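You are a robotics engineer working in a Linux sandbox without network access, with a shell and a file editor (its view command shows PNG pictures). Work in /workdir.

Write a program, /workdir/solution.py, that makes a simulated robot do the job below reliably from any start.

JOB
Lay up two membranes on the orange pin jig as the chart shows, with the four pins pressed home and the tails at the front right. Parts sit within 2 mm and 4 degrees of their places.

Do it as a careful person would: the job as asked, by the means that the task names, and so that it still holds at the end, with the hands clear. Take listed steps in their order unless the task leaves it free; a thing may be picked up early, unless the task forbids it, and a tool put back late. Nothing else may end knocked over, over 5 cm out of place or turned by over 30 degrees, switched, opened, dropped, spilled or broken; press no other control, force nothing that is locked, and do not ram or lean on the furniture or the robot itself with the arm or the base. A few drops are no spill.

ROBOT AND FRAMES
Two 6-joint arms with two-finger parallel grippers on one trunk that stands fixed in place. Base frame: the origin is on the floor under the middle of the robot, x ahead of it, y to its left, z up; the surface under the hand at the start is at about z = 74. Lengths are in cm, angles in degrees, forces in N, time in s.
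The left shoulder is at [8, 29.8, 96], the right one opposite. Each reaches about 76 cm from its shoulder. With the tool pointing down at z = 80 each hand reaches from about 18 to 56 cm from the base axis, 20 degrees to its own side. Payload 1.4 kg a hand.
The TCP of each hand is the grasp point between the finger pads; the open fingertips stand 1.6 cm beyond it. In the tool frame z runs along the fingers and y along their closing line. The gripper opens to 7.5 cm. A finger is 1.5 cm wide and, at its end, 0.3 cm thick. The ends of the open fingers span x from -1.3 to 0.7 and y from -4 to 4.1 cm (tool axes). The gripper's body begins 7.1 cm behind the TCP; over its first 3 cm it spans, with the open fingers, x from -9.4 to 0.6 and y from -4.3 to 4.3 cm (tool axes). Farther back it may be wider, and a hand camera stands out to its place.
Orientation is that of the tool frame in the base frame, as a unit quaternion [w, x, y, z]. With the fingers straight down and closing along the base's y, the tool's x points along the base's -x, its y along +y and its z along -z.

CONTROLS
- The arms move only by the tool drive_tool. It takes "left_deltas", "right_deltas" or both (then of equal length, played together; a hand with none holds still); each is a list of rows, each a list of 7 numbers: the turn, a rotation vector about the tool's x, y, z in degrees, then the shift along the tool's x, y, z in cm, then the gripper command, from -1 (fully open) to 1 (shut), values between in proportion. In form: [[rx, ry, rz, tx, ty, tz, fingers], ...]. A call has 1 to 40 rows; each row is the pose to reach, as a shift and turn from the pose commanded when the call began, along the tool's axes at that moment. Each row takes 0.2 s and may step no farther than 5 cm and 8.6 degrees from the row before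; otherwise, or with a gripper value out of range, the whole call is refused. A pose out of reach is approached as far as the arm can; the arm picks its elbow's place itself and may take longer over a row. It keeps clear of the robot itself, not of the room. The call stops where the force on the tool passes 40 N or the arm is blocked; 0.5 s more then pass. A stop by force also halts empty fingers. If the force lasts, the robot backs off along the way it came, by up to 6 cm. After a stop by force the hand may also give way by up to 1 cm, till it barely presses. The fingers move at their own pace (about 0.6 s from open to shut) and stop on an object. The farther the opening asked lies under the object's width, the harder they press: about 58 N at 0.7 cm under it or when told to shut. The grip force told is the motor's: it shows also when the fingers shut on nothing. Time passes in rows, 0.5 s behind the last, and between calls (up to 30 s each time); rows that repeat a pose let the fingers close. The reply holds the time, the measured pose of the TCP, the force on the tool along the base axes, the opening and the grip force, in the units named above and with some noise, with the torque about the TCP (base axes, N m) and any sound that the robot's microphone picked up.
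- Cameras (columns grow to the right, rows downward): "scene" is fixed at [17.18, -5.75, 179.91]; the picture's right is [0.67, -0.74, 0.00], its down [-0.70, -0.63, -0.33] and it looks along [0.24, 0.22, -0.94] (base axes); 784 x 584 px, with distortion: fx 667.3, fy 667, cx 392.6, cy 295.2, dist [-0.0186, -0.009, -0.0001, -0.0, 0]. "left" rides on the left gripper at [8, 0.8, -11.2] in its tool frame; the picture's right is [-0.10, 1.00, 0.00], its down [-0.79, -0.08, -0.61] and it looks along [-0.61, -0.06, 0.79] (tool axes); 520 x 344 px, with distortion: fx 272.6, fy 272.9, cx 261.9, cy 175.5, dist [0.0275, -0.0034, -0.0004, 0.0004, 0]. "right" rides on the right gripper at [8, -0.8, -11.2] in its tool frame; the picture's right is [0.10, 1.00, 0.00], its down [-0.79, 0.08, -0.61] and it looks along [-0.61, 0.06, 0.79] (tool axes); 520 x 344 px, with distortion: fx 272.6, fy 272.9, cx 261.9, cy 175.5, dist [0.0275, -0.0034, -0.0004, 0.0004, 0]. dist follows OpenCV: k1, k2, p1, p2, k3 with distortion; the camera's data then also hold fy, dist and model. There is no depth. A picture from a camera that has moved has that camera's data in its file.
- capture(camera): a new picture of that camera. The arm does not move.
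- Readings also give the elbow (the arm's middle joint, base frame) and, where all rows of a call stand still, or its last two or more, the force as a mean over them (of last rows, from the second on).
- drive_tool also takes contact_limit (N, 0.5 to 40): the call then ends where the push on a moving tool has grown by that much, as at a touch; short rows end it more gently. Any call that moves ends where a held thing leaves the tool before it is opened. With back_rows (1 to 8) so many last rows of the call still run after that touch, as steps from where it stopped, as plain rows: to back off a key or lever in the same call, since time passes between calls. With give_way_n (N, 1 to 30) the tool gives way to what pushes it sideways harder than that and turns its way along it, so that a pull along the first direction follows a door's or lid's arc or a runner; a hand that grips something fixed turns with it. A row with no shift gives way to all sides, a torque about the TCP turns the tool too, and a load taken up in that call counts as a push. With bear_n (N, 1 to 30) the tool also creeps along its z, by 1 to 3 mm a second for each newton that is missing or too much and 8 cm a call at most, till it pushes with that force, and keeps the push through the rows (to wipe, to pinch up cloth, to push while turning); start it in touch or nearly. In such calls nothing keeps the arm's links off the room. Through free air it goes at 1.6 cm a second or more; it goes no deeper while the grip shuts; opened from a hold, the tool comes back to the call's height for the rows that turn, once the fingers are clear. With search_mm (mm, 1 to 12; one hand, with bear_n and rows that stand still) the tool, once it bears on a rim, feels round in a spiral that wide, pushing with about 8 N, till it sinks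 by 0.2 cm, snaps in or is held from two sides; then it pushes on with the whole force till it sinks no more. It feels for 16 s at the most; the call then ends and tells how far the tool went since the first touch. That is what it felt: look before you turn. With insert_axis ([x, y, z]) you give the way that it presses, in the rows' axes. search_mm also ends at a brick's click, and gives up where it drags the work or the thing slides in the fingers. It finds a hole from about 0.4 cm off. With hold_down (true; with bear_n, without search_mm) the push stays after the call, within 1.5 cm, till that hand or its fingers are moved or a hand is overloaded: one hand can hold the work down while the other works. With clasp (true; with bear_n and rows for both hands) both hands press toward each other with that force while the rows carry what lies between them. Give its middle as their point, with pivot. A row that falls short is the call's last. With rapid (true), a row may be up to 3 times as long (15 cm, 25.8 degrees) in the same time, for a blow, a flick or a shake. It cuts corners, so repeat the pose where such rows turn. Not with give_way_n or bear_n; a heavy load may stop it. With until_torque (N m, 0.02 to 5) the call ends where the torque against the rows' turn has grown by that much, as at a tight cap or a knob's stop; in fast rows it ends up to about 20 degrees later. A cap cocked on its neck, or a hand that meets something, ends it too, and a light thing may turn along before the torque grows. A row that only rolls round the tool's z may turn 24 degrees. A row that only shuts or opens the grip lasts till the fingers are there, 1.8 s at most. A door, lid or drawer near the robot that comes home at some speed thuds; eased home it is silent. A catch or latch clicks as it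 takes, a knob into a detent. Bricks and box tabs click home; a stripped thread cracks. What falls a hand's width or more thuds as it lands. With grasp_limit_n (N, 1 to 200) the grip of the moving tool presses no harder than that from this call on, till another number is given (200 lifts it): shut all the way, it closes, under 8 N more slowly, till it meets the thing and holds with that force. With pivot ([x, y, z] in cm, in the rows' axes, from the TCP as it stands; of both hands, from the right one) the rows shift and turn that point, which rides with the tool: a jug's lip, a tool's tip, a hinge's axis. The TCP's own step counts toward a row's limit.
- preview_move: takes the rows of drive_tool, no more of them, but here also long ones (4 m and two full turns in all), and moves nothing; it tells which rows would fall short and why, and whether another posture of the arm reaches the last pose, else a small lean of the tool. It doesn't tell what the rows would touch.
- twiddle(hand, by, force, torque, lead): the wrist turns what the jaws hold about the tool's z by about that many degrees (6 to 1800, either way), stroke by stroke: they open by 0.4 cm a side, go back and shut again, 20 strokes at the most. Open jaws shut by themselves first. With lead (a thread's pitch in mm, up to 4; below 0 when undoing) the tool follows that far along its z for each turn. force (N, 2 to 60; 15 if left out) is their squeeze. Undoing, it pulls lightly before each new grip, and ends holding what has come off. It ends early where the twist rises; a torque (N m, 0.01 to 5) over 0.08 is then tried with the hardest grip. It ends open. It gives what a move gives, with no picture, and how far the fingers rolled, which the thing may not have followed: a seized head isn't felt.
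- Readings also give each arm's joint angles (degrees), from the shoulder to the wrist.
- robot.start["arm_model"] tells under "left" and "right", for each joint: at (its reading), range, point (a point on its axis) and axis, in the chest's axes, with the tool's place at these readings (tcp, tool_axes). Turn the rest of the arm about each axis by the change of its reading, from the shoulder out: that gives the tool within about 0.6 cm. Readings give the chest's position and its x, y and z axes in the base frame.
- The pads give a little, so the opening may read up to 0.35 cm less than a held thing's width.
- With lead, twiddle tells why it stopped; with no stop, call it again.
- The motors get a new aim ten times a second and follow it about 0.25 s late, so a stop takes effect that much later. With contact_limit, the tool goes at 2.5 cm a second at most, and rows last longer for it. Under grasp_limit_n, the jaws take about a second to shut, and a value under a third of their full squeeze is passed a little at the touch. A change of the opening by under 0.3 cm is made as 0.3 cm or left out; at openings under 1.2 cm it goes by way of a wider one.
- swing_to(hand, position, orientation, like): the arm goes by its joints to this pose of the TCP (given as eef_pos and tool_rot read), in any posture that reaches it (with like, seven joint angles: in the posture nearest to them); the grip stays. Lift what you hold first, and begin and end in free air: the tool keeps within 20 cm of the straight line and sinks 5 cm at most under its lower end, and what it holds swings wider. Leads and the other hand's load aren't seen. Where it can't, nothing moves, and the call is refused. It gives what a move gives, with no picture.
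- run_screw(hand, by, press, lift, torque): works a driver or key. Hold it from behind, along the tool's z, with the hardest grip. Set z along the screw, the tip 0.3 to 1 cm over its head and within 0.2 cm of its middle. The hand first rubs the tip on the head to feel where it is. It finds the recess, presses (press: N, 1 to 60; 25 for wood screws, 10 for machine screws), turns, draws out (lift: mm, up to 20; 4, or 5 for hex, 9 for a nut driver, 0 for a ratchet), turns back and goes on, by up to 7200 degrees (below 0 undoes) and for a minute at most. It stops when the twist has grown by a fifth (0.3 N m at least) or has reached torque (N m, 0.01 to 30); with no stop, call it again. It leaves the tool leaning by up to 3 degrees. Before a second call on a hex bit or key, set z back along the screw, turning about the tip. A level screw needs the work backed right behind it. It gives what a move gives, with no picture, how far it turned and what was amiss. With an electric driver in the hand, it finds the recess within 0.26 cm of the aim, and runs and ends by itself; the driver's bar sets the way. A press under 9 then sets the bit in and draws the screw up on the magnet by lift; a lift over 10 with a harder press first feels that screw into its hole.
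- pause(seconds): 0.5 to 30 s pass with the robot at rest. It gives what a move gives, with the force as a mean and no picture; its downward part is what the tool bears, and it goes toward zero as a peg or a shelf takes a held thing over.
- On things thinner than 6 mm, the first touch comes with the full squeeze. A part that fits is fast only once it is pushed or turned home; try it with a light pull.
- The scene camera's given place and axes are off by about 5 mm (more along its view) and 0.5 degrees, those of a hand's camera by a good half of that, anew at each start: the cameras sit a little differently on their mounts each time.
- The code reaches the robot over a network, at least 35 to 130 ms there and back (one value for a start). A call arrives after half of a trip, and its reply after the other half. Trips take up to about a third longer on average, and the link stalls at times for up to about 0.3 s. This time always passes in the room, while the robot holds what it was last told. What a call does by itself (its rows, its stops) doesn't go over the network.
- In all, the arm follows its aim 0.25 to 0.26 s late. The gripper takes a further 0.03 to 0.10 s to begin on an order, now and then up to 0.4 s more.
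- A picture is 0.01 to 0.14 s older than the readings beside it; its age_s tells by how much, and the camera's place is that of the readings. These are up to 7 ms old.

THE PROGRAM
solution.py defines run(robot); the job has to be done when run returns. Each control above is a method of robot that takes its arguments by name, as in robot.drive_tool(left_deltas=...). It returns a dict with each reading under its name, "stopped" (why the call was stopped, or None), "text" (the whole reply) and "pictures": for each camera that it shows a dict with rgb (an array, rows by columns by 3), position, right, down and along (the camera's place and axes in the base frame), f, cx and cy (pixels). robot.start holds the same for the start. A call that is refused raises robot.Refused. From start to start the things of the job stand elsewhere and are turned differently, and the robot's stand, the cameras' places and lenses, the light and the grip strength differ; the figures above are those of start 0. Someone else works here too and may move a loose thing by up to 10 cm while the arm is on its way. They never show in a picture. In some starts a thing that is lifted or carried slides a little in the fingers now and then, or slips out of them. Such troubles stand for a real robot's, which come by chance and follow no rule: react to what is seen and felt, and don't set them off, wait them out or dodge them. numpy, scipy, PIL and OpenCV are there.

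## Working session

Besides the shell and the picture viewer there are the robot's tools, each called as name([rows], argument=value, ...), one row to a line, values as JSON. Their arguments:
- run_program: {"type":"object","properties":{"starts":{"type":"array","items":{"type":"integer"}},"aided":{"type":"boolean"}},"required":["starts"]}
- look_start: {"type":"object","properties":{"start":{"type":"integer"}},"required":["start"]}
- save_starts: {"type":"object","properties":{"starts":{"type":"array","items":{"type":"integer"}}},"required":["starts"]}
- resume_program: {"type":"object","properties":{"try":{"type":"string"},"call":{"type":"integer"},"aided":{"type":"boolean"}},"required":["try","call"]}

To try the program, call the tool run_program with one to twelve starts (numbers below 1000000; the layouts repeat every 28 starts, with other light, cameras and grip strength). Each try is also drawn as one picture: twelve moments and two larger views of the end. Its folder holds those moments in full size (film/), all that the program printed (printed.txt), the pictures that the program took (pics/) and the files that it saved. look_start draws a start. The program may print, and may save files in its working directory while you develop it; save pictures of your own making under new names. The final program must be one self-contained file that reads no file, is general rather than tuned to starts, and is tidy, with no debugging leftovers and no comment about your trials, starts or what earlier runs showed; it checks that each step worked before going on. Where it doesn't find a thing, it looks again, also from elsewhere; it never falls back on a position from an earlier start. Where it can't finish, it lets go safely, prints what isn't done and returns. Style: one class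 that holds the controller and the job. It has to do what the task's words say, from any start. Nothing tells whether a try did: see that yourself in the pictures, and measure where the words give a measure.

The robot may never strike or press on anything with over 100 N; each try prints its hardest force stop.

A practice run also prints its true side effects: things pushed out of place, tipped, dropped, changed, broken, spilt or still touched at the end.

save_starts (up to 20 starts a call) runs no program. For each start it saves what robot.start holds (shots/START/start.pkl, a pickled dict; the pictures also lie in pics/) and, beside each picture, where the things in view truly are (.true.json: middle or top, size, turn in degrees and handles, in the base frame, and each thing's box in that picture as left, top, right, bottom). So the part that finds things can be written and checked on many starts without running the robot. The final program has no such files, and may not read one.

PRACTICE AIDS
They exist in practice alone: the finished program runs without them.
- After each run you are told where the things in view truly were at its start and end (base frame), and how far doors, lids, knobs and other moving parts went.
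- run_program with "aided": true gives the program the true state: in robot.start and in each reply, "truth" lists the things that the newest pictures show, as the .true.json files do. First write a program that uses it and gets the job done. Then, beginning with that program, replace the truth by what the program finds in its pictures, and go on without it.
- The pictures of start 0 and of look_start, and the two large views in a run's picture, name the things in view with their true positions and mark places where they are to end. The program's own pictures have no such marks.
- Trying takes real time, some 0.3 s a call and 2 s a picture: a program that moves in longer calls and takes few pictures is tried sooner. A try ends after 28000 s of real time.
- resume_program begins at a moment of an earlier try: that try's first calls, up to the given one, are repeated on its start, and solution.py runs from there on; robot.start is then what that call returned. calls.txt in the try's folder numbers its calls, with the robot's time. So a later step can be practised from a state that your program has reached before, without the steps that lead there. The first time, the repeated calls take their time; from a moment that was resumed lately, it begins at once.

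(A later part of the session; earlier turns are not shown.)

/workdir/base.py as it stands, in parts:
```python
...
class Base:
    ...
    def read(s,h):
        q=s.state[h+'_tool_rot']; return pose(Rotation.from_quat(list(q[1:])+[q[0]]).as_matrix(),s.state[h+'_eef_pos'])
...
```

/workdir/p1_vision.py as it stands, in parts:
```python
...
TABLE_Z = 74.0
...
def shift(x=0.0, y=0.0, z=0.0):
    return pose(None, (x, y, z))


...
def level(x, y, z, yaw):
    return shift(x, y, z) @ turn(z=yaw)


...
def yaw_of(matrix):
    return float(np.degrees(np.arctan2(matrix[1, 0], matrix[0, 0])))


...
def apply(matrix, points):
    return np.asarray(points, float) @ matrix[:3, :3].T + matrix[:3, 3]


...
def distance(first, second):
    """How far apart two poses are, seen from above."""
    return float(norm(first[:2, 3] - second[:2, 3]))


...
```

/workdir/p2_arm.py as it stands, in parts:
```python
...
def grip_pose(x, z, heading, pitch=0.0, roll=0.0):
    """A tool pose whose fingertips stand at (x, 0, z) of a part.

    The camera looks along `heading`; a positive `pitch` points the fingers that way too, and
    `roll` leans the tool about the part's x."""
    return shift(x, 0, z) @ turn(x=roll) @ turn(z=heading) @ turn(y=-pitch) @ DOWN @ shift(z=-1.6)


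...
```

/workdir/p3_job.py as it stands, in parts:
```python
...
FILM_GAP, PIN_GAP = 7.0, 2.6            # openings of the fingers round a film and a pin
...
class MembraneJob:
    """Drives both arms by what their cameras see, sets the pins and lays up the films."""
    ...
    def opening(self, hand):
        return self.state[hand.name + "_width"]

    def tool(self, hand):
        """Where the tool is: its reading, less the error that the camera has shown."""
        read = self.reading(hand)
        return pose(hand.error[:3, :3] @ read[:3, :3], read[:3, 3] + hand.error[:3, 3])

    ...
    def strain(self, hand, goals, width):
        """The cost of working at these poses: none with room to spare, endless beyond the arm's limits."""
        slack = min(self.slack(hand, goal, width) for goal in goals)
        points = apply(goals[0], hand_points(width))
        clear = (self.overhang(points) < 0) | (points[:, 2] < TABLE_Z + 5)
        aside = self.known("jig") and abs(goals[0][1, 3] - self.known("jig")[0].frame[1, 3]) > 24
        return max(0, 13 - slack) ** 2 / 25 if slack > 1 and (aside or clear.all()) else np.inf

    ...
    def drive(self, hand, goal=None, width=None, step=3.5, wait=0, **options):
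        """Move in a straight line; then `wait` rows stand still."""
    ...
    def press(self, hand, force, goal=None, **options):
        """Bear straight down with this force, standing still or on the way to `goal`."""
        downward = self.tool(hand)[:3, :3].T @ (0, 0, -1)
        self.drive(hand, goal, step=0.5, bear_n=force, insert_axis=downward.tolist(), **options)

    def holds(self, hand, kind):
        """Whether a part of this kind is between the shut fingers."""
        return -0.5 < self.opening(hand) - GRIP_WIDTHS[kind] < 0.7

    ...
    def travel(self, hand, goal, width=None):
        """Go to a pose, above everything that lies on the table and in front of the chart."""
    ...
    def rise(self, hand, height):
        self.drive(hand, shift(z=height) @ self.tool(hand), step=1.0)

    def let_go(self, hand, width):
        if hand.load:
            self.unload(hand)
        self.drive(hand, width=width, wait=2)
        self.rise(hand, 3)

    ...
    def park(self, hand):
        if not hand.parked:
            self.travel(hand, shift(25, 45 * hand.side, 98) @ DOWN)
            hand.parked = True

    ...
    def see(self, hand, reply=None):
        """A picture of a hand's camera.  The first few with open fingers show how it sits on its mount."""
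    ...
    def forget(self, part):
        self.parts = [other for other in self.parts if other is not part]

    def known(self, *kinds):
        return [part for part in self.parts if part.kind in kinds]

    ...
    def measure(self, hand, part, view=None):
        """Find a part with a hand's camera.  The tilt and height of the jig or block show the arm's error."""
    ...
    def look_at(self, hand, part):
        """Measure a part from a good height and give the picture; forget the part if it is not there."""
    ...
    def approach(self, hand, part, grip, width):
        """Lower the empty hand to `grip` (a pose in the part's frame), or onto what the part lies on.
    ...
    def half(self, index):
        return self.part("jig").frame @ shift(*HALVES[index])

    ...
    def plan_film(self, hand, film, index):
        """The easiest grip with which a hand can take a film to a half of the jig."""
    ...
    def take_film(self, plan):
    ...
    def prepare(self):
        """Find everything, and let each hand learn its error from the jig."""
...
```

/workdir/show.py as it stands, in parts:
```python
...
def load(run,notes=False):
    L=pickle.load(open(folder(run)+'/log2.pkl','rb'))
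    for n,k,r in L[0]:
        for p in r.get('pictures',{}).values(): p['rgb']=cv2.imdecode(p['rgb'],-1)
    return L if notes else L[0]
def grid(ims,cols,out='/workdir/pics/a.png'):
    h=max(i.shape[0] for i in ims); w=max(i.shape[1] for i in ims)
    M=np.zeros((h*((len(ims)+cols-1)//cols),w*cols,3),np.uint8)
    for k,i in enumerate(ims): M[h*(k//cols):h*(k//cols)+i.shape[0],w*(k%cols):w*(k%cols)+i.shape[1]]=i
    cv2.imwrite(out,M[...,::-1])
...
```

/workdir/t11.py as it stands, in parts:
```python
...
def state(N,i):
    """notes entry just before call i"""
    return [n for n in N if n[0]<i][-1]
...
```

```bash
cd /workdir; python3 rep.py 27 | cut -c1-170 | awk '/027_start2 /{s=1} /027_start6/{s=0} {if(!s || !/haul|stroke jig|pull/) print}' | head -120
```

```text
== 027_start2 cpu 184
  pins r: r:o..S l:o.S r:o..S l:o..o.S

    ! 24 empty 0.0
    ! 117 stray [36.87 -9.47 74.  ] 0.6329953
    !    # 177 drive_tool ['left hand out of reach, approached as far as the arm can: row 4 (row 4: joint 6 at its end (1 is at the shoulder); short by 0.4 cm and 6.0 deg
    !    # 178 drive_tool ['left hand out of reach, approached as far as the arm can: row 1 (row 1: joint 6 at its end (1 is at the shoulder); short by 0.6 cm and 6.0 deg
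    !    # 179 drive_tool ['left hand out of reach, approached as far as the arm can: row 1 (row 1: joint 6 at its end (1 is at the shoulder); short by 0.6 cm and 6.0 deg
    !    # 181 drive_tool ['left hand out of reach, approached as far as the arm can: row 1 (row 1: joint 6 at its end (1 is at the shoulder); short by 0.3 cm and 1.0 deg
    ! 283 measure failed left jig (np.float64(0.5172413793103449), np.int64(15))
    ! 287 measure failed left jig (np.float64(0.5862068965517241), np.int64(17))
    ! 292 measure failed left jig (np.float64(0.6071428571428571), np.int64(17))
    ! 296 measure failed left jig (np.float64(0.5357142857142857), np.int64(15))
    ! 401 measure failed right jig (np.float64(0.5352941176470588), np.int64(91))
    ! 405 measure failed right jig (np.float64(0.5178571428571429), np.int64(87))
    ! 409 measure failed right jig (np.float64(0.5117647058823529), np.int64(87))
    ! 415 measure failed right jig (np.float64(0.43386243386243384), np.int64(82))   421 green right 0 (0, 0.55, 180, 28, 0) True 4.6
    ! 433 measure failed right jig (np.float64(0.5125), np.int64(82))
    ! 437 measure failed right jig (np.float64(0.5064102564102564), np.int64(79))
    ! 441 measure failed right jig (np.float64(0.49032258064516127), np.int64(76))
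    ! 447 measure failed right jig (np.float64(0.5082644628099173), np.int64(123))   453 green right 0 (0, 0.55, 180, 28, 0) True 4.2
    ! 465 measure failed right jig (np.float64(0.5064935064935064), np.int64(78))
    ! 469 measure failed right jig (np.float64(0.4967741935483871), np.int64(77))
    ! 473 measure failed right jig (np.float64(0.5), np.int64(75))   484 green right 0 (5, 0.55, 0, -10, 0) True 5.2
    ! 516 measure failed right jig (np.float64(0.518796992481203), np.int64(69))
    ! 523 measure failed right jig (np.float64(0.5303030303030303), np.int64(70))
    ! 530 measure failed right jig (np.float64(0.5227272727272727), np.int64(69))   543 green right 0 (2.5, 0.55, 180, 28, 0) True 4.7
    ! 557 measure failed right jig (np.float64(0.4502923976608187), np.int64(77))
    ! 561 measure failed right jig (np.float64(0.4647058823529412), np.int64(79))
    ! 565 measure failed right jig (np.float64(0.4647058823529412), np.int64(79))
    ! 571 measure failed right jig (np.float64(0.4594594594594595), np.int64(85))   577 green right 0 (0, 0.55, 180, 28, 0) True 4.6
    ! 589 measure failed right jig (np.float64(0.40522875816993464), np.int64(62))
    ! 593 measure failed right jig (np.float64(0.41935483870967744), np.int64(65))
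    ! 597 measure failed right jig (np.float64(0.40522875816993464), np.int64(62))
    ! 603 measure failed right jig (np.float64(0.39037433155080214), np.int64(73))   609 green right 0 (0, 0.55, 180, 28, 0) True 4.6
    ! 625 measure failed right jig (np.float64(0.41935483870967744), np.int64(65))
    ! 629 measure failed right jig (np.float64(0.42483660130718953), np.int64(65))
    ! 633 measure failed right jig (np.float64(0.42207792207792205), np.int64(65))
    ! 639 measure failed right jig (np.float64(0.5233644859813084), np.int64(112))   645 green right 0 (0, 0.55, 180, 28, 0) True 4.6
    ! 657 measure failed right jig (np.float64(0.43037974683544306), np.int64(68))
    ! 661 measure failed right jig (np.float64(0.43037974683544306), np.int64(68))
    ! 665 measure failed right jig (np.float64(0.4358974358974359), np.int64(68))
    ! 671 measure failed right jig (np.float64(0.3333333333333333), np.int64(65))   677 green right 0 (0, 0.55, 180, 28, 0) True 4.6
    ! 689 measure failed right jig (np.float64(0.42948717948717946), np.int64(67))
    ! 693 measure failed right jig (np.float64(0.42038216560509556), np.int64(66))
    ! 697 measure failed right jig (np.float64(0.42038216560509556), np.int64(66))
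    ! 703 measure failed right jig (np.float64(0.5091743119266054), np.int64(111))   709 green right 0 (0, 0.55, 180, 28, 0) True 4.6
    ! 725 measure failed right jig (np.float64(0.44654088050314467), np.int64(71))
    ! 729 measure failed right jig (np.float64(0.41333333333333333), np.int64(62))
    ! 733 measure failed right jig (np.float64(0.41830065359477125), np.int64(64))
    ! 739 measure failed right jig (np.float64(0.41), np.int64(82))   745 green right 0 (0, 0.55, 180, 28, 0) True 4.7
    ! 759 measure failed right jig (np.float64(0.41935483870967744), np.int64(65))
    ! 763 measure failed right jig (np.float64(0.3918918918918919), np.int64(58))
    ! 767 measure failed right jig (np.float64(0.4), np.int64(60))
    ! 773 measure failed right jig (np.float64(0.3693181818181818), np.int64(65))   779 green right 0 (0, 0.55, 180, 28, 0) True 4.7
    ! 791 measure failed right jig (np.float64(0.43037974683544306), np.int64(68))
    ! 795 measure failed right jig (np.float64(0.43037974683544306), np.int64(68))
    ! 799 measure failed right jig (np.float64(0.43506493506493504), np.int64(67))
    ! 805 measure failed right jig (np.float64(0.3522727272727273), np.int64(62))
    ! Not finished: a green film could not be laid
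== 027_start6 cpu 148
  pins l:o.S l:o.S l:o.S l:o.S
   118 green left 1 (0, 0.85, 180, 0, 0) False 0.0   121 green left 1 (0, 0.85, 180, 0, 0) False 0.0 | looks 3 [-0.06 0.06 1.4 -0.06 0.06 1.44] -> 0.95 [ 0.09 -0.09 -0.07
   142 green right 0 (0, 0.85, 180, 28, 0) False 2.8 | looks 3 [ 0.05 -0.02 1.31 0.05 -0.04 1.32] -> 0.90 [ 0.12 -0.13 -0.11] 
   170 white left 1 (0, 0.85, 0, 0, 0) False 0.0   308 white left 1 (0, 0.55, 0, 0, 0) True 1.0 | looks 35 [ 0.01 -0.03 0.77 0.01 -0.07 0.7 ] -> 0.96 [ 0.17 -0.2 -0.03] 
   398 white right 0 (0, 0.85, 180, 28, 0) False 2.8 | looks 6 [-0.09 0.09 1.43 -0.09 0.09 1.34] -> 0.94 [0.07 0.27 0.48] 
   428 clear left 1 (0, 0.85, 180, 0, 0) False 0.0   430 clear left 1 (0, 0.85, 180, 0, 0) False 0.0 | looks 6 [ 0.08 0.01 1.2 0.08 -0.05 1.22] -> 0.77 [ 0.19 -0.3 -0.04]
   458 clear right 0 (0, 0.85, 180, 28, 0) False 2.8 | looks 12 [-0.05 0.12 1.56 -0.05 0.12 1.47] -> 0.71 [0.28 0.13 0.49] 

== 027_start12 cpu 35
  pins l: l: l:o.S l:o.S l:o.S r: r: r: r: r: r: r: r: r: r: r: r:

    !    # 22 drive_tool ['stopped in row 7 (left hand): the held thing left the tool; the commanded pose is now the measured one']
    ! 22 slipped pin 0.0 [53.02 12.52 81.93]
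    ! 30 empty 0.0
    ! 116 stray [51.65 19.07 74.  ] 0.073475115
    ! 118 stray [ 41.65 -12.53  74.  ] 0.06610552
    ! 121 stray [ 34.65 -10.53  74.  ] 0.038388584
    ! 123 stray [ 45.65 -13.33  74.  ] 0.04202533
    ! 126 stray [58.85 18.67 74.  ] 0.10668858
    ! 128 stray [58.05 28.67 74.  ] 0.08253164
    ! 131 stray [ 35.25 -44.33  74.  ] 0.052696235
    ! 133 stray [ 49.85 -15.73  74.  ] 0.041711014
    ! 136 stray [58.85 34.07 74.  ] 0.085218266
    ! 138 stray [42.05 47.27 74.  ] 0.062578335
    ! 146 empty 0.0
    ! 156 empty 0.0
    ! 168 empty 0.0
    ! 178 empty 0.0
    ! 184 stray [ 33.45 -11.05  74.  ] 0.0682886
    ! 186 stray [ 41.65 -12.65  74.  ] 0.04327503
    ! 189 stray [ 34.25 -10.85  74.  ] 0.040118046
    ! 191 stray [36.85  4.95 74.  ] 0.04525298
    ! 194 stray [30.65 12.35 74.  ] 0.039799165
    ! 196 stray [58.05 28.75 74.  ] 0.05187674
    ! 199 stray [ 28.45 -14.45  74.  ] 0.04201088
    ! 201 stray [ 37.85 -41.25  74.  ] 0.04716963
    ! 204 stray [58.85 34.15 74.  ] 0.106833175
    ! 206 stray [43.25 48.35 74.  ] 0.075288475
    ! 214 empty 0.0
    ! 224 empty 0.0
    ! 234 empty 0.0
    ! 246 empty 0.0
    ! 252 stray [30.05 -9.76 74.  ] 0.057314347
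    ! 254 stray [35.45  0.44 74.  ] 0.042554375
    ! 257 stray [ 31.25 -12.76  74.  ] 0.044653505
    ! 259 stray [36.85 -4.96 74.  ] 0.03208375
    ! 262 stray [31.05 11.64 74.  ] 0.030683238
    ! 264 stray [58.85 29.64 74.  ] 0.06350683
    ! 267 stray [ 40.45 -13.76  74.  ] 0.05971451
    ! 269 stray [ 38.45 -41.76  74.  ] 0.050717853
    ! 272 stray [43.65 51.24 74.  ] 0.07560153
    ! 274 stray [44.45 51.44 74.  ] 0.059274014
    ! 282 empty 0.0
    ! 292 empty 0.0
    ! 302 empty 0.0
    ! 312 empty 0.0
    ! Not finished: a pin could not be set
== 027_start15 cpu 33
  pins l:o.S l:o..S l:o.S r:o.S
```

```bash
cd /workdir; echo == 2; awk '($1>=366 && $1<=421)' runs/027_start2/out.txt | grep -v "laid?\|load green" | cut -c1-160 | head -34; echo == 6;  awk '($1>=170 && $1<=205)' runs/027_start6/out.txt | grep -v "laid?" | cut -c1-160 | head -40; echo == 15; awk '($1>=140 || $1=="#")' runs/027_start15/out.txt | grep -v "laid?" | cut -c1-180 | head -70
```

```text
== 2
366 measure right jig fit 1.00 n 269 [1. 1. 1. 0.] tilt 0.5 d [ 0.    0.   -0.39] moved [0.14 0.65 0.  ] -0.6 at [52.44  0.71 75.2 ] -92
368 measure right jig fit 1.00 n 207 [0.98 1.   1.   0.  ] tilt 0.2 d [0.   0.   0.04] moved [-0.05  0.06  0.  ] -0.2 at [52.51  0.76 75.2 ] -92
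370 measure right jig fit 0.98 n 168 [0.94 1.   0.96 0.  ] tilt 0.2 d [-0.    0.   -0.01] moved [-0.21 -0.15  0.  ] 0.4 at [52.36  0.97 75.2 ] -92
372 measure right jig fit 0.99 n 178 [0.95 1.   1.   0.  ] tilt 0.3 d [ 0.   -0.    0.03] moved [-0.02 -0.04  0.  ] -0.0 at [52.32  0.99 75.2 ] -92
374 measure right jig fit 0.99 n 172 [0.94 1.   1.   0.  ] tilt 0.1 d [ 0.  0. -0.] moved [-0.07 -0.06  0.  ] 0.1 at [52.26  1.07 75.2 ] -92
374 approached 4 -0.07 0.06 [0.09 0.07 0.09] False [0.6, 0.6, 0.9]
375   force [-10.7, -3.1, 2.4]
377 measure right jig fit 1.00 n 229 [1.   1.   0.97 0.  ] tilt 0.1 d [ 0.    0.   -0.04] moved [-0.07  0.61  0.  ] 1.7 at [52.88  1.12 75.2 ] -90
377 pull [0.61 0.05 0.  ] 1.7
377 haul [0.23 0.52] 0
381 measure left block fit 1.00 n 97 [1. 0. 1. 0.] tilt 0.2 d [ 0.    0.   -0.44] moved [ 1.   -0.21  0.  ] -2.7 at [54.53  1.05 76.4 ] -104
382 measure left block fit 1.00 n 97 [1. 0. 1. 0.] tilt 0.3 d [ 0.    0.   -0.06] moved [0.01 0.   0.  ] 0.1 at [54.53  1.04 76.4 ] -104
383 measure left block fit 1.00 n 97 [1. 0. 1. 0.] tilt 0.1 d [0.   0.   0.02] moved [-0.   -0.01  0.  ] -0.0 at [54.52  1.04 76.4 ] -104
384 measure left block fit 1.00 n 97 [1. 0. 1. 0.] tilt 0.1 d [ 0.    0.   -0.01] moved [0.   0.01 0.  ] -0.0 at [54.53  1.04 76.4 ] -104
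384 film plan green right 0 (2.5, 0.85, 180, 28, 0) False 3.8
387 measure right green fit 1.00 n 202 [1.   0.99 1.   0.  ] tilt 2.3 d [0. 0. 0.] moved [-0.93  0.2   0.05] -3.8 at [ 51.2  -23.83  76.1 ] -87
389 measure right green fit 1.00 n 230 [1. 1. 1. 0.] tilt 2.1 d [0. 0. 0.] moved [ 0.21  0.   -0.15] -0.1 at [ 51.22 -24.03  75.95] -87
391 measure right green fit 0.98 n 227 [1.   0.97 1.   0.  ] tilt 2.4 d [0. 0. 0.] moved [0.27 0.02 0.01] -0.1 at [ 51.25 -24.3   75.94] -87
393 measure right green fit 0.98 n 227 [1.   0.97 1.   0.  ] tilt 2.3 d [0. 0. 0.] moved [0.02 0.06 0.05] -0.1 at [ 51.31 -24.32  76.  ] -87
395 measure right green fit 0.94 n 220 [0.99 0.9  1.   0.  ] tilt 2.3 d [0. 0. 0.] moved [-0.04 -0.05  0.02] 0.1 at [ 51.26 -24.29  76.02] -87
395 approached 4 0.01 0.15 [ 0.22 -0.13  0.34] False [-4.3, -0.2, 0.6]
401 measure failed right jig (np.float64(0.5352941176470588), np.int64(91))
403 measure right jig fit 1.00 n 126 [1. 1. 1. 0.] tilt 0.4 d [0.   0.   0.18] moved [ 0.17 -0.28  0.  ] 0.3 at [52.6   0.95 75.2 ] -90
405 measure failed right jig (np.float64(0.5178571428571429), np.int64(87))
407 measure right jig fit 1.00 n 128 [1. 1. 1. 0.] tilt 0.0 d [0.   0.   0.03] moved [-0.04 -0.03  0.  ] -0.0 at [52.56  0.99 75.2 ] -90
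409 measure failed right jig (np.float64(0.5117647058823529), np.int64(87))
411 measure right jig fit 1.00 n 129 [1. 1. 1. 0.] tilt 0.0 d [ 0.    0.   -0.06] moved [0.   0.05 0.  ] 0.0 at [52.61  0.99 75.2 ] -90
415 measure failed right jig (np.float64(0.43386243386243384), np.int64(82))
415 measure right block fit 0.88 n 49 [1. 0. 0. 0.] tilt 1.0 d [0.   0.   0.25] moved [-10.93  -0.05   0.  ] 2.1 at [57.05 11.67 76.4 ] -101
421 measure right green fit 1.00 n 243 [1. 1. 1. 0.] tilt 0.8 d [0. 0. 0.] moved [ 0.36 -0.06  0.93] 0.3 at [ 51.4  -24.39  76.13] -87
421 film plan green right 0 (0, 0.55, 180, 28, 0) True 4.6
== 6
170 measure right jig fit 0.69 n 324 [1.   0.   0.85 0.94] tilt 1.5 d [ 0.   -0.    0.38] moved [0.33 0.26 0.  ] -0.2 at [41.88 15.42 75.2 ] -90
170 laid green fit 0.90 [ 0.12 -0.13 -0.11] 
170 film plan white left 1 (0, 0.85, 0, 0, 0) False 0.0
172 measure left white fit 1.00 n 179 [1. 1. 1. 0.] tilt 2.0 d [0. 0. 0.] moved [-0.39 -0.13  0.03] -0.2 at [49.18 48.43 76.08] -89
174 measure left white fit 1.00 n 200 [1. 1. 1. 0.] tilt 2.0 d [0. 0. 0.] moved [-0.02  0.06 -0.02] 0.1 at [49.24 48.45 76.05] -89
176 measure left white fit 1.00 n 200 [1. 1. 1. 0.] tilt 2.0 d [0. 0. 0.] moved [ 0.11 -0.01 -0.03] -0.0 at [49.23 48.35 76.02] -89
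176 approached 2 -0.15 0.16 [0.11 0.08 0.23] False [-7.8, -2.0, 1.9]
178 load white fit 1.00 [1. 1. 1. 0.] [-0.02  0.    0.06] [-0.49 -0.05 -0.02]
183 load white fit 0.94 [1.   0.91 1.   0.  ] [-0.01  0.    0.  ] [0.06 0.01 0.  ]
183 measure left jig fit 0.86 n 173 [1.   0.   0.5  0.84] tilt 0.7 d [ 0.    0.   -0.06] moved [ 0.12 -0.37  0.  ] -0.2 at [41.51 15.3  75.2 ] -90
183 holes [-0.22  0.64  4.72 -0.22  0.53  4.77]
185 load white fit 0.98 [1.   0.97 1.   0.  ] [-0.   -0.    0.01] [ 0.07 -0.01 -0.  ]
185 measure left jig fit 0.90 n 165 [1.   0.   0.7  0.89] tilt 0.2 d [0.   0.   0.04] moved [ 0.23 -0.07  0.  ] -0.2 at [41.44 15.07 75.2 ] -90
185 holes [-0.22 -0.07  2.77 -0.22 -0.07  2.79]
187 load white fit 0.97 [0.97 0.97 1.   0.  ] [ 0.01  0.   -0.01] [-0.06  0.03  0.  ]
187 measure left jig fit 0.89 n 166 [1.  0.  0.5 0.9] tilt 0.1 d [ 0.    0.   -0.03] moved [-0.03  0.03  0.  ] 0.1 at [41.47 15.1  75.2 ] -90
187 holes [ 0.05 -0.03  2.59  0.05  0.04  2.52]
189 load white fit 0.93 [1.   0.92 0.88 0.  ] [-0. -0.  0.] [0.11 0.03 0.02]
189 measure left jig fit 0.89 n 151 [1.   0.   0.4  0.89] tilt 0.1 d [ 0.   -0.    0.07] moved [-1.92  0.03  0.  ] 0.2 at [41.51 17.02 75.2 ] -90
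189 holes [ 1.94 -0.07  1.54  1.94  0.    1.46]
191 load white fit 0.93 [0.87 0.94 1.   0.  ] [0. 0. 0.] [-0.04 -0.03 -0.01]
191 measure left jig fit 0.82 n 161 [0.98 0.   0.5  0.79] tilt 0.1 d [ 0.    0.   -0.11] moved [ 1.91 -0.01  0.  ] -0.1 at [41.49 15.11 75.2 ] -90
191 holes [-0.04 -0.19  3.31 -0.04 -0.09  3.25]
193 load white fit 0.95 [0.92 0.95 1.   0.  ] [-0.  0.  0.] [-0.05  0.02 -0.03]
193 measure left jig fit 0.78 n 152 [1.   0.   0.4  0.75] tilt 0.0 d [0.   0.   0.08] moved [-0.03  0.01  0.  ] -0.1 at [41.51 15.14 75.2 ] -90
193 holes [0.1  0.06 3.13 0.1  0.05 3.18]
195 load white fit 0.98 [1.   0.97 1.   0.  ] [ 0.   -0.   -0.01] [ 0.09 -0.06  0.02]
195 measure left jig fit 0.91 n 169 [1.   0.   0.5  0.92] tilt 0.2 d [0.   0.   0.03] moved [-0.09  0.01  0.  ] 0.2 at [41.51 15.23 75.2 ] -90
195 holes [ 0.1   0.    2.7   0.1  -0.02  2.7 ]
197 load white fit 0.93 [0.97 0.92 0.94 0.  ] [ 0.  0. -0.] [-0.12  0.09  0.01]
197 measure left jig fit 0.89 n 150 [1.   0.   0.6  0.87] tilt 0.1 d [0.   0.   0.02] moved [-1.87  0.02  0.  ] 0.1 at [41.54 17.1  75.2 ] -90
197 holes [ 1.92 -0.    1.46  1.92 -0.01  1.38]
199 load white fit 0.98 [1.   0.97 1.   0.  ] [0. 0. 0.] [ 0.02 -0.03 -0.02]
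199 measure left jig fit 0.90 n 175 [1.  0.  0.4 0.9] tilt 0.1 d [ 0.    0.   -0.09] moved [ 1.92 -0.02  0.  ] -0.1 at [41.52 15.18 75.2 ] -90
199 holes [-0.06 -0.08  3.19 -0.06 -0.07  3.15]
201 load white fit 0.96 [1.   0.94 1.   0.  ] [-0. -0.  0.] [ 0.05 -0.02  0.02]
201 measure left jig fit 0.89 n 174 [0.98 0.   0.3  0.91] tilt 0.2 d [0.   0.   0.07] moved [ 0.02 -0.03  0.  ] -0.1 at [41.49 15.16 75.2 ] -90
201 holes [-0.01  0.01  3.11 -0.01  0.02  3.09]
203 load white fit 0.98 [1.   0.98 0.94 0.  ] [-0.  0. -0.] [-0.08  0.03  0.02]
203 measure left jig fit 0.86 n 144 [1.   0.   0.4  0.85] tilt 0.3 d [0.   0.   0.01] moved [-1.95  0.03  0.  ] 0.2 at [41.53 17.11 75.2 ] -90
== 15
   # 30 drive_tool ['the left tool went since the first touch: [0.01, 0.0, -0.62]', 'heard: snap', 'stopped in row 10 (left hand): it sank and bears again, or is held from two side
   # 63 drive_tool ['the left tool went since the first touch: [0.08, -0.05, -0.64]', 'heard: snap', 'stopped in row 10 (left hand): it sank and bears again, or is held from two si
   # 86 drive_tool ['the left tool went since the first touch: [0.01, -0.01, -0.6]', 'heard: snap', 'stopped in row 10 (left hand): it sank and bears again, or is held from two sid
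   # 112 drive_tool ['the right tool went since the first touch: [0.01, 0.0, -0.62]', 'heard: snap', 'stopped in row 10 (right hand): it sank and bears again, or is held from two s
141 measure right green fit 1.00 n 184 [1. 1. 1. 0.] tilt 0.8 d [0. 0. 0.] moved [ 0.18 -0.2  -0.06] 0.3 at [ 56.3  -20.78  75.99] -70
143 measure right green fit 1.00 n 201 [1. 1. 1. 0.] tilt 0.8 d [0. 0. 0.] moved [-0.09  0.02  0.01] 0.1 at [ 56.29 -20.7   76.  ] -70
145 measure right green fit 1.00 n 200 [1. 1. 1. 0.] tilt 0.8 d [0. 0. 0.] moved [ 0.05 -0.02 -0.  ] -0.1 at [ 56.28 -20.75  76.  ] -71
147 measure right green fit 1.00 n 203 [1. 1. 1. 0.] tilt 0.8 d [0. 0. 0.] moved [ 0.12 -0.01  0.01] -0.2 at [ 56.31 -20.88  76.01] -71
147 approached 3 -0.01 0.05 [-0.1  -0.07 -0.22] False [1.4, 0.9, 1.5]
149 load green fit 1.00 [1. 1. 1. 0.] [-0.01  0.01 -0.01] [-0.79  0.07  0.19]
   # 151 drive_tool ['stopped in row 1 (right hand): the held thing left the tool; the commanded pose is now the measured one']
151 slipped green 4.21 [ 56.04 -21.03  80.42]
   # 152 drive_tool ['stopped in row 1 (right hand): the held thing left the tool; the commanded pose is now the measured one']
155 measure right green fit 0.84 n 183 [0.53 1.   1.   0.  ] tilt 6.2 d [0. 0. 0.] moved [ 0.46  4.66 -1.02] -0.1 at [ 60.58 -19.65  74.18] -71
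155 ease jig [-3.72 -2.15] 47.438125150389624
155 haul [-3.72 -2.15] -0
155 stroke jig left [-10.7    9.9    0.69] [-3.91 -1.29] 4.8
159 measure left jig fit 1.00 n 68 [1. 0. 0. 1.] tilt 2.6 d [ 0.    0.   -0.18] moved [ 0.01 -0.12  0.  ] 0.3 at [48.05  4.78 75.2 ] -89
161 measure left jig fit 0.96 n 103 [1.   0.   0.8  0.97] tilt 1.3 d [0.  0.  0.1] moved [-0.02  0.2   0.  ] -0.1 at [48.26  4.79 75.2 ] -89
163 measure left jig fit 0.89 n 109 [0.77 0.   0.95 0.93] tilt 0.5 d [0. 0. 0.] moved [-0.13  0.07  0.  ] -0.1 at [48.33  4.93 75.2 ] -90
163 approached 2 -0.06 0.04 [ 0.18 -0.51 -0.24] False [-9.3, 3.1, 1.5]
164   force [9.2, -1.1, -1.8]
166 measure left jig fit 0.98 n 151 [1.   0.   1.   0.97] tilt 0.7 d [-0.    0.   -0.06] moved [ 0.43 -1.09  0.  ] 3.8 at [47.25  4.49 75.2 ] -86
166 pull [-1.08 -0.44  0.  ] 3.8
166 haul [-2.8  -1.85] -4
166 stroke jig left [0.   9.9  0.69] [-3.81 -1.56] 4.4
170 measure left jig fit 1.00 n 49 [1. 0. 0. 1.] tilt 0.8 d [ 0.   -0.   -0.13] moved [-0.09 -0.38  0.  ] -0.2 at [46.86  4.56 75.2 ] -86
172 measure left jig fit 0.99 n 159 [1.   0.   1.   0.98] tilt 0.6 d [0.   0.   0.11] moved [0.16 0.18 0.  ] 0.2 at [47.05  4.41 75.2 ] -86
174 measure left jig fit 0.99 n 187 [0.97 0.   0.   0.99] tilt 0.3 d [ 0.    0.   -0.01] moved [ 0.1  -0.03  0.  ] -0.0 at [47.03  4.31 75.2 ] -86
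174 approached 2 -0.13 0.10 [-0.22 -0.04 -0.11] False [-7.8, 3.8, 0.5]
175   force [8.6, -2.4, -0.7]
177 measure left jig fit 0.98 n 174 [0.96 0.   1.   0.98] tilt 0.2 d [ 0.    0.   -0.13] moved [ 0.21 -1.64  0.  ] -1.8 at [45.41  3.98 75.2 ] -88
177 pull [-1.62 -0.33  0.  ] -1.8
177 haul [-0.97 -1.34] -2
177 stroke jig left [-14.9   6.5   0.9] [-0.72 -3.05] 1.2
182 measure left jig fit 0.95 n 223 [1.   1.   0.84 0.83] tilt 0.1 d [0.   0.   0.53] moved [-0.25  0.22  0.  ] -0.1 at [45.63  4.24 75.2 ] -88
184 measure left jig fit 0.98 n 154 [1.   0.95 1.   1.  ] tilt 0.3 d [0.   0.   0.05] moved [ 0.03 -0.09  0.  ] 0.1 at [45.54  4.2  75.2 ] -87
186 measure left jig fit 0.96 n 110 [1.   0.89 1.   0.  ] tilt 0.1 d [0. 0. 0.] moved [ 0.13 -0.    0.  ] -0.0 at [45.54  4.07 75.2 ] -87
186 approached 2 0.00 0.09 [-0.15 -0.15  0.32] False [-4.1, 2.2, 1.3]
187   force [-6.6, 6.3, 3.2]
189 measure left jig fit 0.85 n 170 [1.   0.99 0.39 0.82] tilt 0.4 d [ 0.    0.   -0.08] moved [ 0.08 -0.01  0.  ] -0.3 at [45.54  3.99 75.2 ] -88
189 pull [-0.   -0.08  0.  ] -0.3
189 haul [-1.1  -1.35] -2
189 film plan green right 0 (2.5, 0.55, 180, -10, 10) True 42.6
195 measure right green fit 0.97 n 226 [0.92 1.   1.   0.  ] tilt 6.0 d [0. 0. 0.] moved [-0.31 -0.03  0.09] -0.1 at [ 60.46 -19.37  74.26] -71
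197 measure right green fit 0.99 n 221 [1.   0.98 1.   0.  ] tilt 5.4 d [0. 0. 0.] moved [-0.14  0.04 -0.07] 0.0 at [ 60.44 -19.23  74.18] -71
199 measure right green fit 0.99 n 215 [1.   0.98 1.   0.  ] tilt 6.3 d [0. 0. 0.] moved [ 0.07 -0.16 -0.6 ] -0.3 at [ 60.26 -19.37  73.61] -71
   # 200 drive_tool ['stopped in row 3 (right hand): the force on the tool passed its limit at 44 N (the readings are from after the stop); the commanded pose is now the measured o
201 measure right green fit 1.00 n 209 [1. 1. 1. 0.] tilt 5.7 d [0. 0. 0.] moved [0.01 0.08 0.37] 0.2 at [ 60.38 -19.34  73.97] -71
201 approached 3 2.49 0.79 [-1.62  4.75 -1.25] True [0.7, 2.6, 11.1]
205 measure right green fit 0.84 n 184 [0.54 1.   1.   0.  ] tilt 5.0 d [0. 0. 0.] moved [0.39 0.12 0.33] -0.2 at [ 60.66 -19.65  74.29] -71
205 film plan green right 0 (2.5, 0.55, 180, 0, 10) True 40.8
209 measure right green fit 1.00 n 223 [1. 1. 1. 0.] tilt 5.0 d [0. 0. 0.] moved [-0.46  0.02  0.04] 0.4 at [ 60.53 -19.21  74.33] -71
211 measure right green fit 1.00 n 230 [1. 1. 1. 0.] tilt 5.2 d [0. 0. 0.] moved [-0.06  0.05 -0.01] -0.0 at [ 60.56 -19.14  74.31] -71
213 measure right green fit 1.00 n 230 [1. 1. 1. 0.] tilt 5.7 d [0. 0. 0.] moved [ 0.13 -0.19 -0.59] -0.2 at [ 60.38 -19.35  73.74] -71
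   # 214 drive_tool ['stopped in row 3 (right hand): the force on the tool passed its limit at 40 N (the readings are from after the stop); the commanded pose is now the measured o
215 measure right green fit 1.00 n 230 [1. 1. 1. 0.] tilt 5.7 d [0. 0. 0.] moved [0.06 0.03 0.22] -0.1 at [ 60.45 -19.39  73.96] -71
215 approached 3 2.47 0.15 [ 0.25  2.37 -0.49] True [-5.7, 1.5, 13.5]
216 empty grip 0.0
222 measure right green fit 0.86 n 178 [0.59 1.   1.   0.  ] tilt 5.5 d [0. 0. 0.] moved [0.5  1.14 0.46] -2.1 at [ 61.73 -19.47  74.31] -73
Not finished: a green film could not be laid
cpu 33
```

```bash
cd /workdir; python3 - <<'E'
from show import *
ims=[]
L=load('27_12')
def cap(L,i):
    while L[i][0]!='capture': i+=1
    im=np.array(list(L[i][2]['pictures'].values())[0]['rgb']); cv2.putText(im,str(i),(3,16),0,.55,(255,255,0),2); return im
ims+=[cap(L,i) for i in (38,42,116)]
L=load('27_6'); ims+=[cap(L,i) for i in (183,189)]
L=load('27_15'); ims+=[cap(L,i) for i in (155,199,201,222)]
grid(ims,3)
E
```

```text
(no output)
```

View /workdir/pics/a.png

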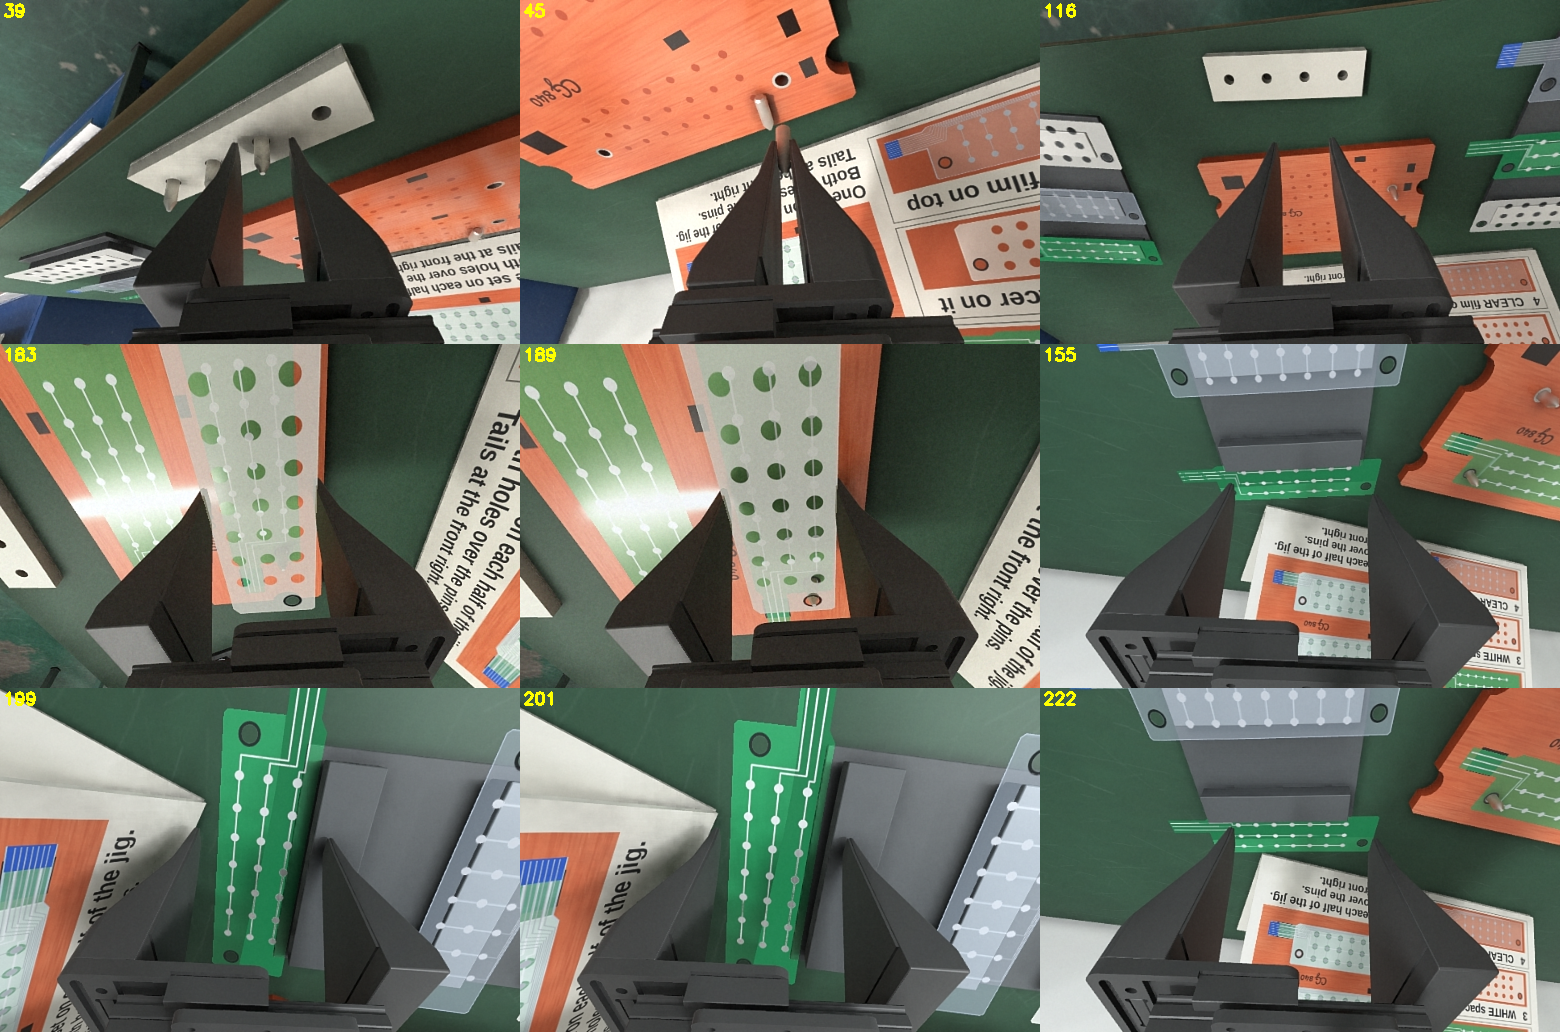

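```bash
cd /workdir; cat > exp2.py <<'E'

def _run(self):
    self.prepare()
    for hand,kind in zip(self.hands,('green','clear')):
        film=min(self.known(kind),key=lambda f:distance(f.frame,shift(*hand.arm.base)))
        for _ in range(3):
            if not hand.load: self.take_film(self.plan_film(hand,film,0))
        spot=level(hand.arm.base[0]+34,film.frame[1,3]+hand.side*23,TABLE_Z+1.4,yaw_of(film.frame))
        for force,squeeze,pitch in ((4,10,0),(8,10,0),(14,10,0),(8,20,0),(8,5,0),(8,10,20),(8,10,-20),(4,10,0),(8,10,0)):
            if hand.load:
                g=inv(hand.load.frame)
                self.travel(hand,spot@g); self.let_go(hand,7)
            film=[f for f in self.known(kind) if f.loose][0]
            if not self.look_at(hand,film): return
            hd=min((0,180),key=lambda h:self.strain(hand,[film.frame@grip_pose(0,0,h,pitch)],7))
            grip=grip_pose(0,0.4,hd,pitch)
            if not (self.approach(hand,film,grip,FILM_GAP) or self.approach(hand,film,grip,FILM_GAP)): continue
            self.press(hand,force,wait=7); self.measure(hand,film)
            t=inv(film.frame)@self.tool(hand); print('  TIPS',apply(t,[(0,-3.5,1.6),(0,3.5,1.6)]).ravel(),self.state[hand.name+'_force'])
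            self.press(hand,force,width=0,wait=6,grasp_limit_n=squeeze)
            print('  SHUT',force,squeeze,pitch,self.opening(hand),self.state[hand.name+'_force'],self.state[hand.name+'_gripper_force'])
            if not self.holds(hand,kind):
                self.rise(hand,3); self.drive(hand,width=7); print('  RESULT',hand.name,force,squeeze,pitch,'missed'); continue
            self.forget(film)
            frame = inv(self.tool(hand)) @ film.frame
            frame = shift(y=-(frame @ shift(inv(frame)[0, 3]))[1, 3]) @ frame
            hand.load = SimpleNamespace(kind=film.kind, frame=frame, origin=self.tool(hand))
            self.rise(hand,3)
            if hand.load: self.travel(hand,shift(0,-8*hand.side,3)@self.tool(hand))
            if hand.load: self.see(hand)
            print('  RESULT',hand.name,force,squeeze,pitch,'held' if hand.load else 'lost',hand.load and apply(inv(hand.load.frame),[(0,-2.8,1.6),(0,2.8,1.6)])[:,2])
        if hand.load:
            self.travel(hand,spot@inv(hand.load.frame)); self.let_go(hand,7)
        self.park(hand)
MembraneJob.run=_run
E
cat p1_vision.py p2_arm.py p3_job.py devwrap.py exp2.py > solution.py
```

```text
(no output)
```

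run_program(starts=[12], aided=true)

```text
start 12: the program ran to its end; ended at 56 s after 30 calls; force stops 0; side effects: lu lower0 on the floor; picture: runs/028_start12/film.png
truly, at the start (base frame, cm): pin jig middle [48.5, 4.0, 74.6], turned -90.0 degrees; clear keypad film middle [32.8, 30.9, 76.0], turned -91.0 degrees; green keypad film middle [41.8, 30.8, 76.0], turned -91.0 degrees; white spacer film middle [50.8, 32.6, 76.0], turned -91.0 degrees; white spacer film middle [34.7, -25.1, 76.0], turned -100.0 degrees; clear keypad film middle [43.3, -28.5, 76.0], turned -100.0 degrees; green keypad film middle [52.1, -30.1, 76.0], turned -100.0 degrees; register pin middle [31.5, 7.1, 75.7], turned -94.0 degrees; register pin middle [31.3, 3.7, 75.7], turned -94.0 degrees; register pin middle [31.1, 0.3, 75.7], turned -94.0 degrees; register pin middle [30.9, -3.1, 75.7], turned -94.0 degrees; film rest middle [43.6, -26.7, 75.0], turned -100.0 degrees; pin block middle [31.2, 2.0, 74.6], turned -94.0 degrees; film rest middle [41.8, 32.7, 75.0], turned -91.0 degrees; lay-up chart middle [71.3, 14.8, 87.3], turned -87.0 degrees
truly, at the end (base frame, cm): pin jig middle [48.5, 4.0, 74.6], turned -90.0 degrees; clear keypad film middle [32.8, 30.9, 76.0], turned -91.0 degrees; white spacer film middle [50.8, 32.6, 76.0], turned -91.0 degrees; white spacer film middle [34.7, -25.1, 76.0], turned -100.0 degrees; clear keypad film middle [43.3, -28.5, 76.0], turned -100.0 degrees; green keypad film middle [52.1, -30.1, 76.0], turned -100.0 degrees; register pin middle [31.5, 7.1, 75.7], turned -94.0 degrees; register pin middle [31.3, 3.7, 75.7], turned -94.0 degrees; register pin middle [31.1, 0.3, 75.7], turned -94.0 degrees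; register pin middle [30.9, -3.1, 75.7], turned -94.0 degrees; film rest middle [41.8, 32.7, 75.0], turned -91.0 degrees; film rest middle [43.6, -26.7, 75.0], turned -100.0 degrees
```

```bash
cd /workdir; grep "RESULT\|TIPS\|SHUT\|slipped\|failed\|#\|Error" runs/028_start12/out.txt | cut -c1-170 | head -70
```

```text
   # 20 drive_tool ["left hand out of reach, approached as far as the arm can: row 7 (row 7: the arm would meet the robot's body; short by 0.4 cm and 0.0 degrees)"]
   # 21 drive_tool ["left hand out of reach, approached as far as the arm can: row 1 (row 1: the arm would meet the robot's body; short by 2.0 cm and 0.0 degrees)"]
   # 22 drive_tool ['heard: thud']
25 measure failed left green (np.float64(0.4125), np.int64(99))
27 measure failed left green (np.float64(0.47317073170731705), np.int64(97))
29 measure failed left green (np.float64(0.3991769547325103), np.int64(97))
```

```bash
cd /workdir; python3 - <<'E'
s=open('exp2.py').read()
s=s.replace("""        for force,squeeze,pitch in""","""        if hand.side>0: spot=self.half(0)@shift(0,1,1.4)
        else: spot=shift(y=3)@spot
        for force,squeeze,pitch in""")
open('exp2.py','w').write(s)
E
cat p1_vision.py p2_arm.py p3_job.py devwrap.py exp2.py > solution.py
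```

```text
(no output)
```

run_program(starts=[12], aided=true)

```text
start 12: the program ran to its end; ended at 527 s after 406 calls; force stops 0; side effects: none; picture: runs/029_start12/film.png
truly, at the start (base frame, cm): pin jig middle [48.5, 4.0, 74.6], turned -90.0 degrees; clear keypad film middle [32.8, 30.9, 76.0], turned -91.0 degrees; green keypad film middle [41.8, 30.8, 76.0], turned -91.0 degrees; white spacer film middle [50.8, 32.6, 76.0], turned -91.0 degrees; white spacer film middle [34.7, -25.1, 76.0], turned -100.0 degrees; clear keypad film middle [43.3, -28.5, 76.0], turned -100.0 degrees; green keypad film middle [52.1, -30.1, 76.0], turned -100.0 degrees; register pin middle [31.5, 7.1, 75.7], turned -94.0 degrees; register pin middle [31.3, 3.7, 75.7], turned -94.0 degrees; register pin middle [31.1, 0.3, 75.7], turned -94.0 degrees; register pin middle [30.9, -3.1, 75.7], turned -94.0 degrees; film rest middle [43.6, -26.7, 75.0], turned -100.0 degrees; pin block middle [31.2, 2.0, 74.6], turned -94.0 degrees; film rest middle [41.8, 32.7, 75.0], turned -91.0 degrees; lay-up chart middle [71.3, 14.8, 87.3], turned -87.0 degrees
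truly, at the end (base frame, cm): pin jig middle [48.6, 3.9, 74.6], turned -90.0 degrees; clear keypad film middle [32.8, 30.9, 76.0], turned -91.0 degrees; green keypad film middle [45.4, 3.4, 75.2], turned -90.0 degrees; white spacer film middle [50.8, 32.6, 76.0], turned -91.0 degrees; white spacer film middle [34.7, -25.1, 76.0], turned -100.0 degrees; clear keypad film middle [40.4, -48.4, 74.0], turned -100.0 degrees; green keypad film middle [52.1, -30.1, 76.0], turned -100.0 degrees; register pin middle [31.5, 7.1, 75.7], turned -94.0 degrees; register pin middle [31.3, 3.7, 75.7], turned -94.0 degrees; register pin middle [31.1, 0.3, 75.7], turned -94.0 degrees; register pin middle [30.9, -3.1, 75.7], turned -94.0 degrees; film rest middle [41.8, 32.7, 75.0], turned -91.0 degrees; film rest middle [43.6, -26.7, 75.0], turned -100.0 degrees
```

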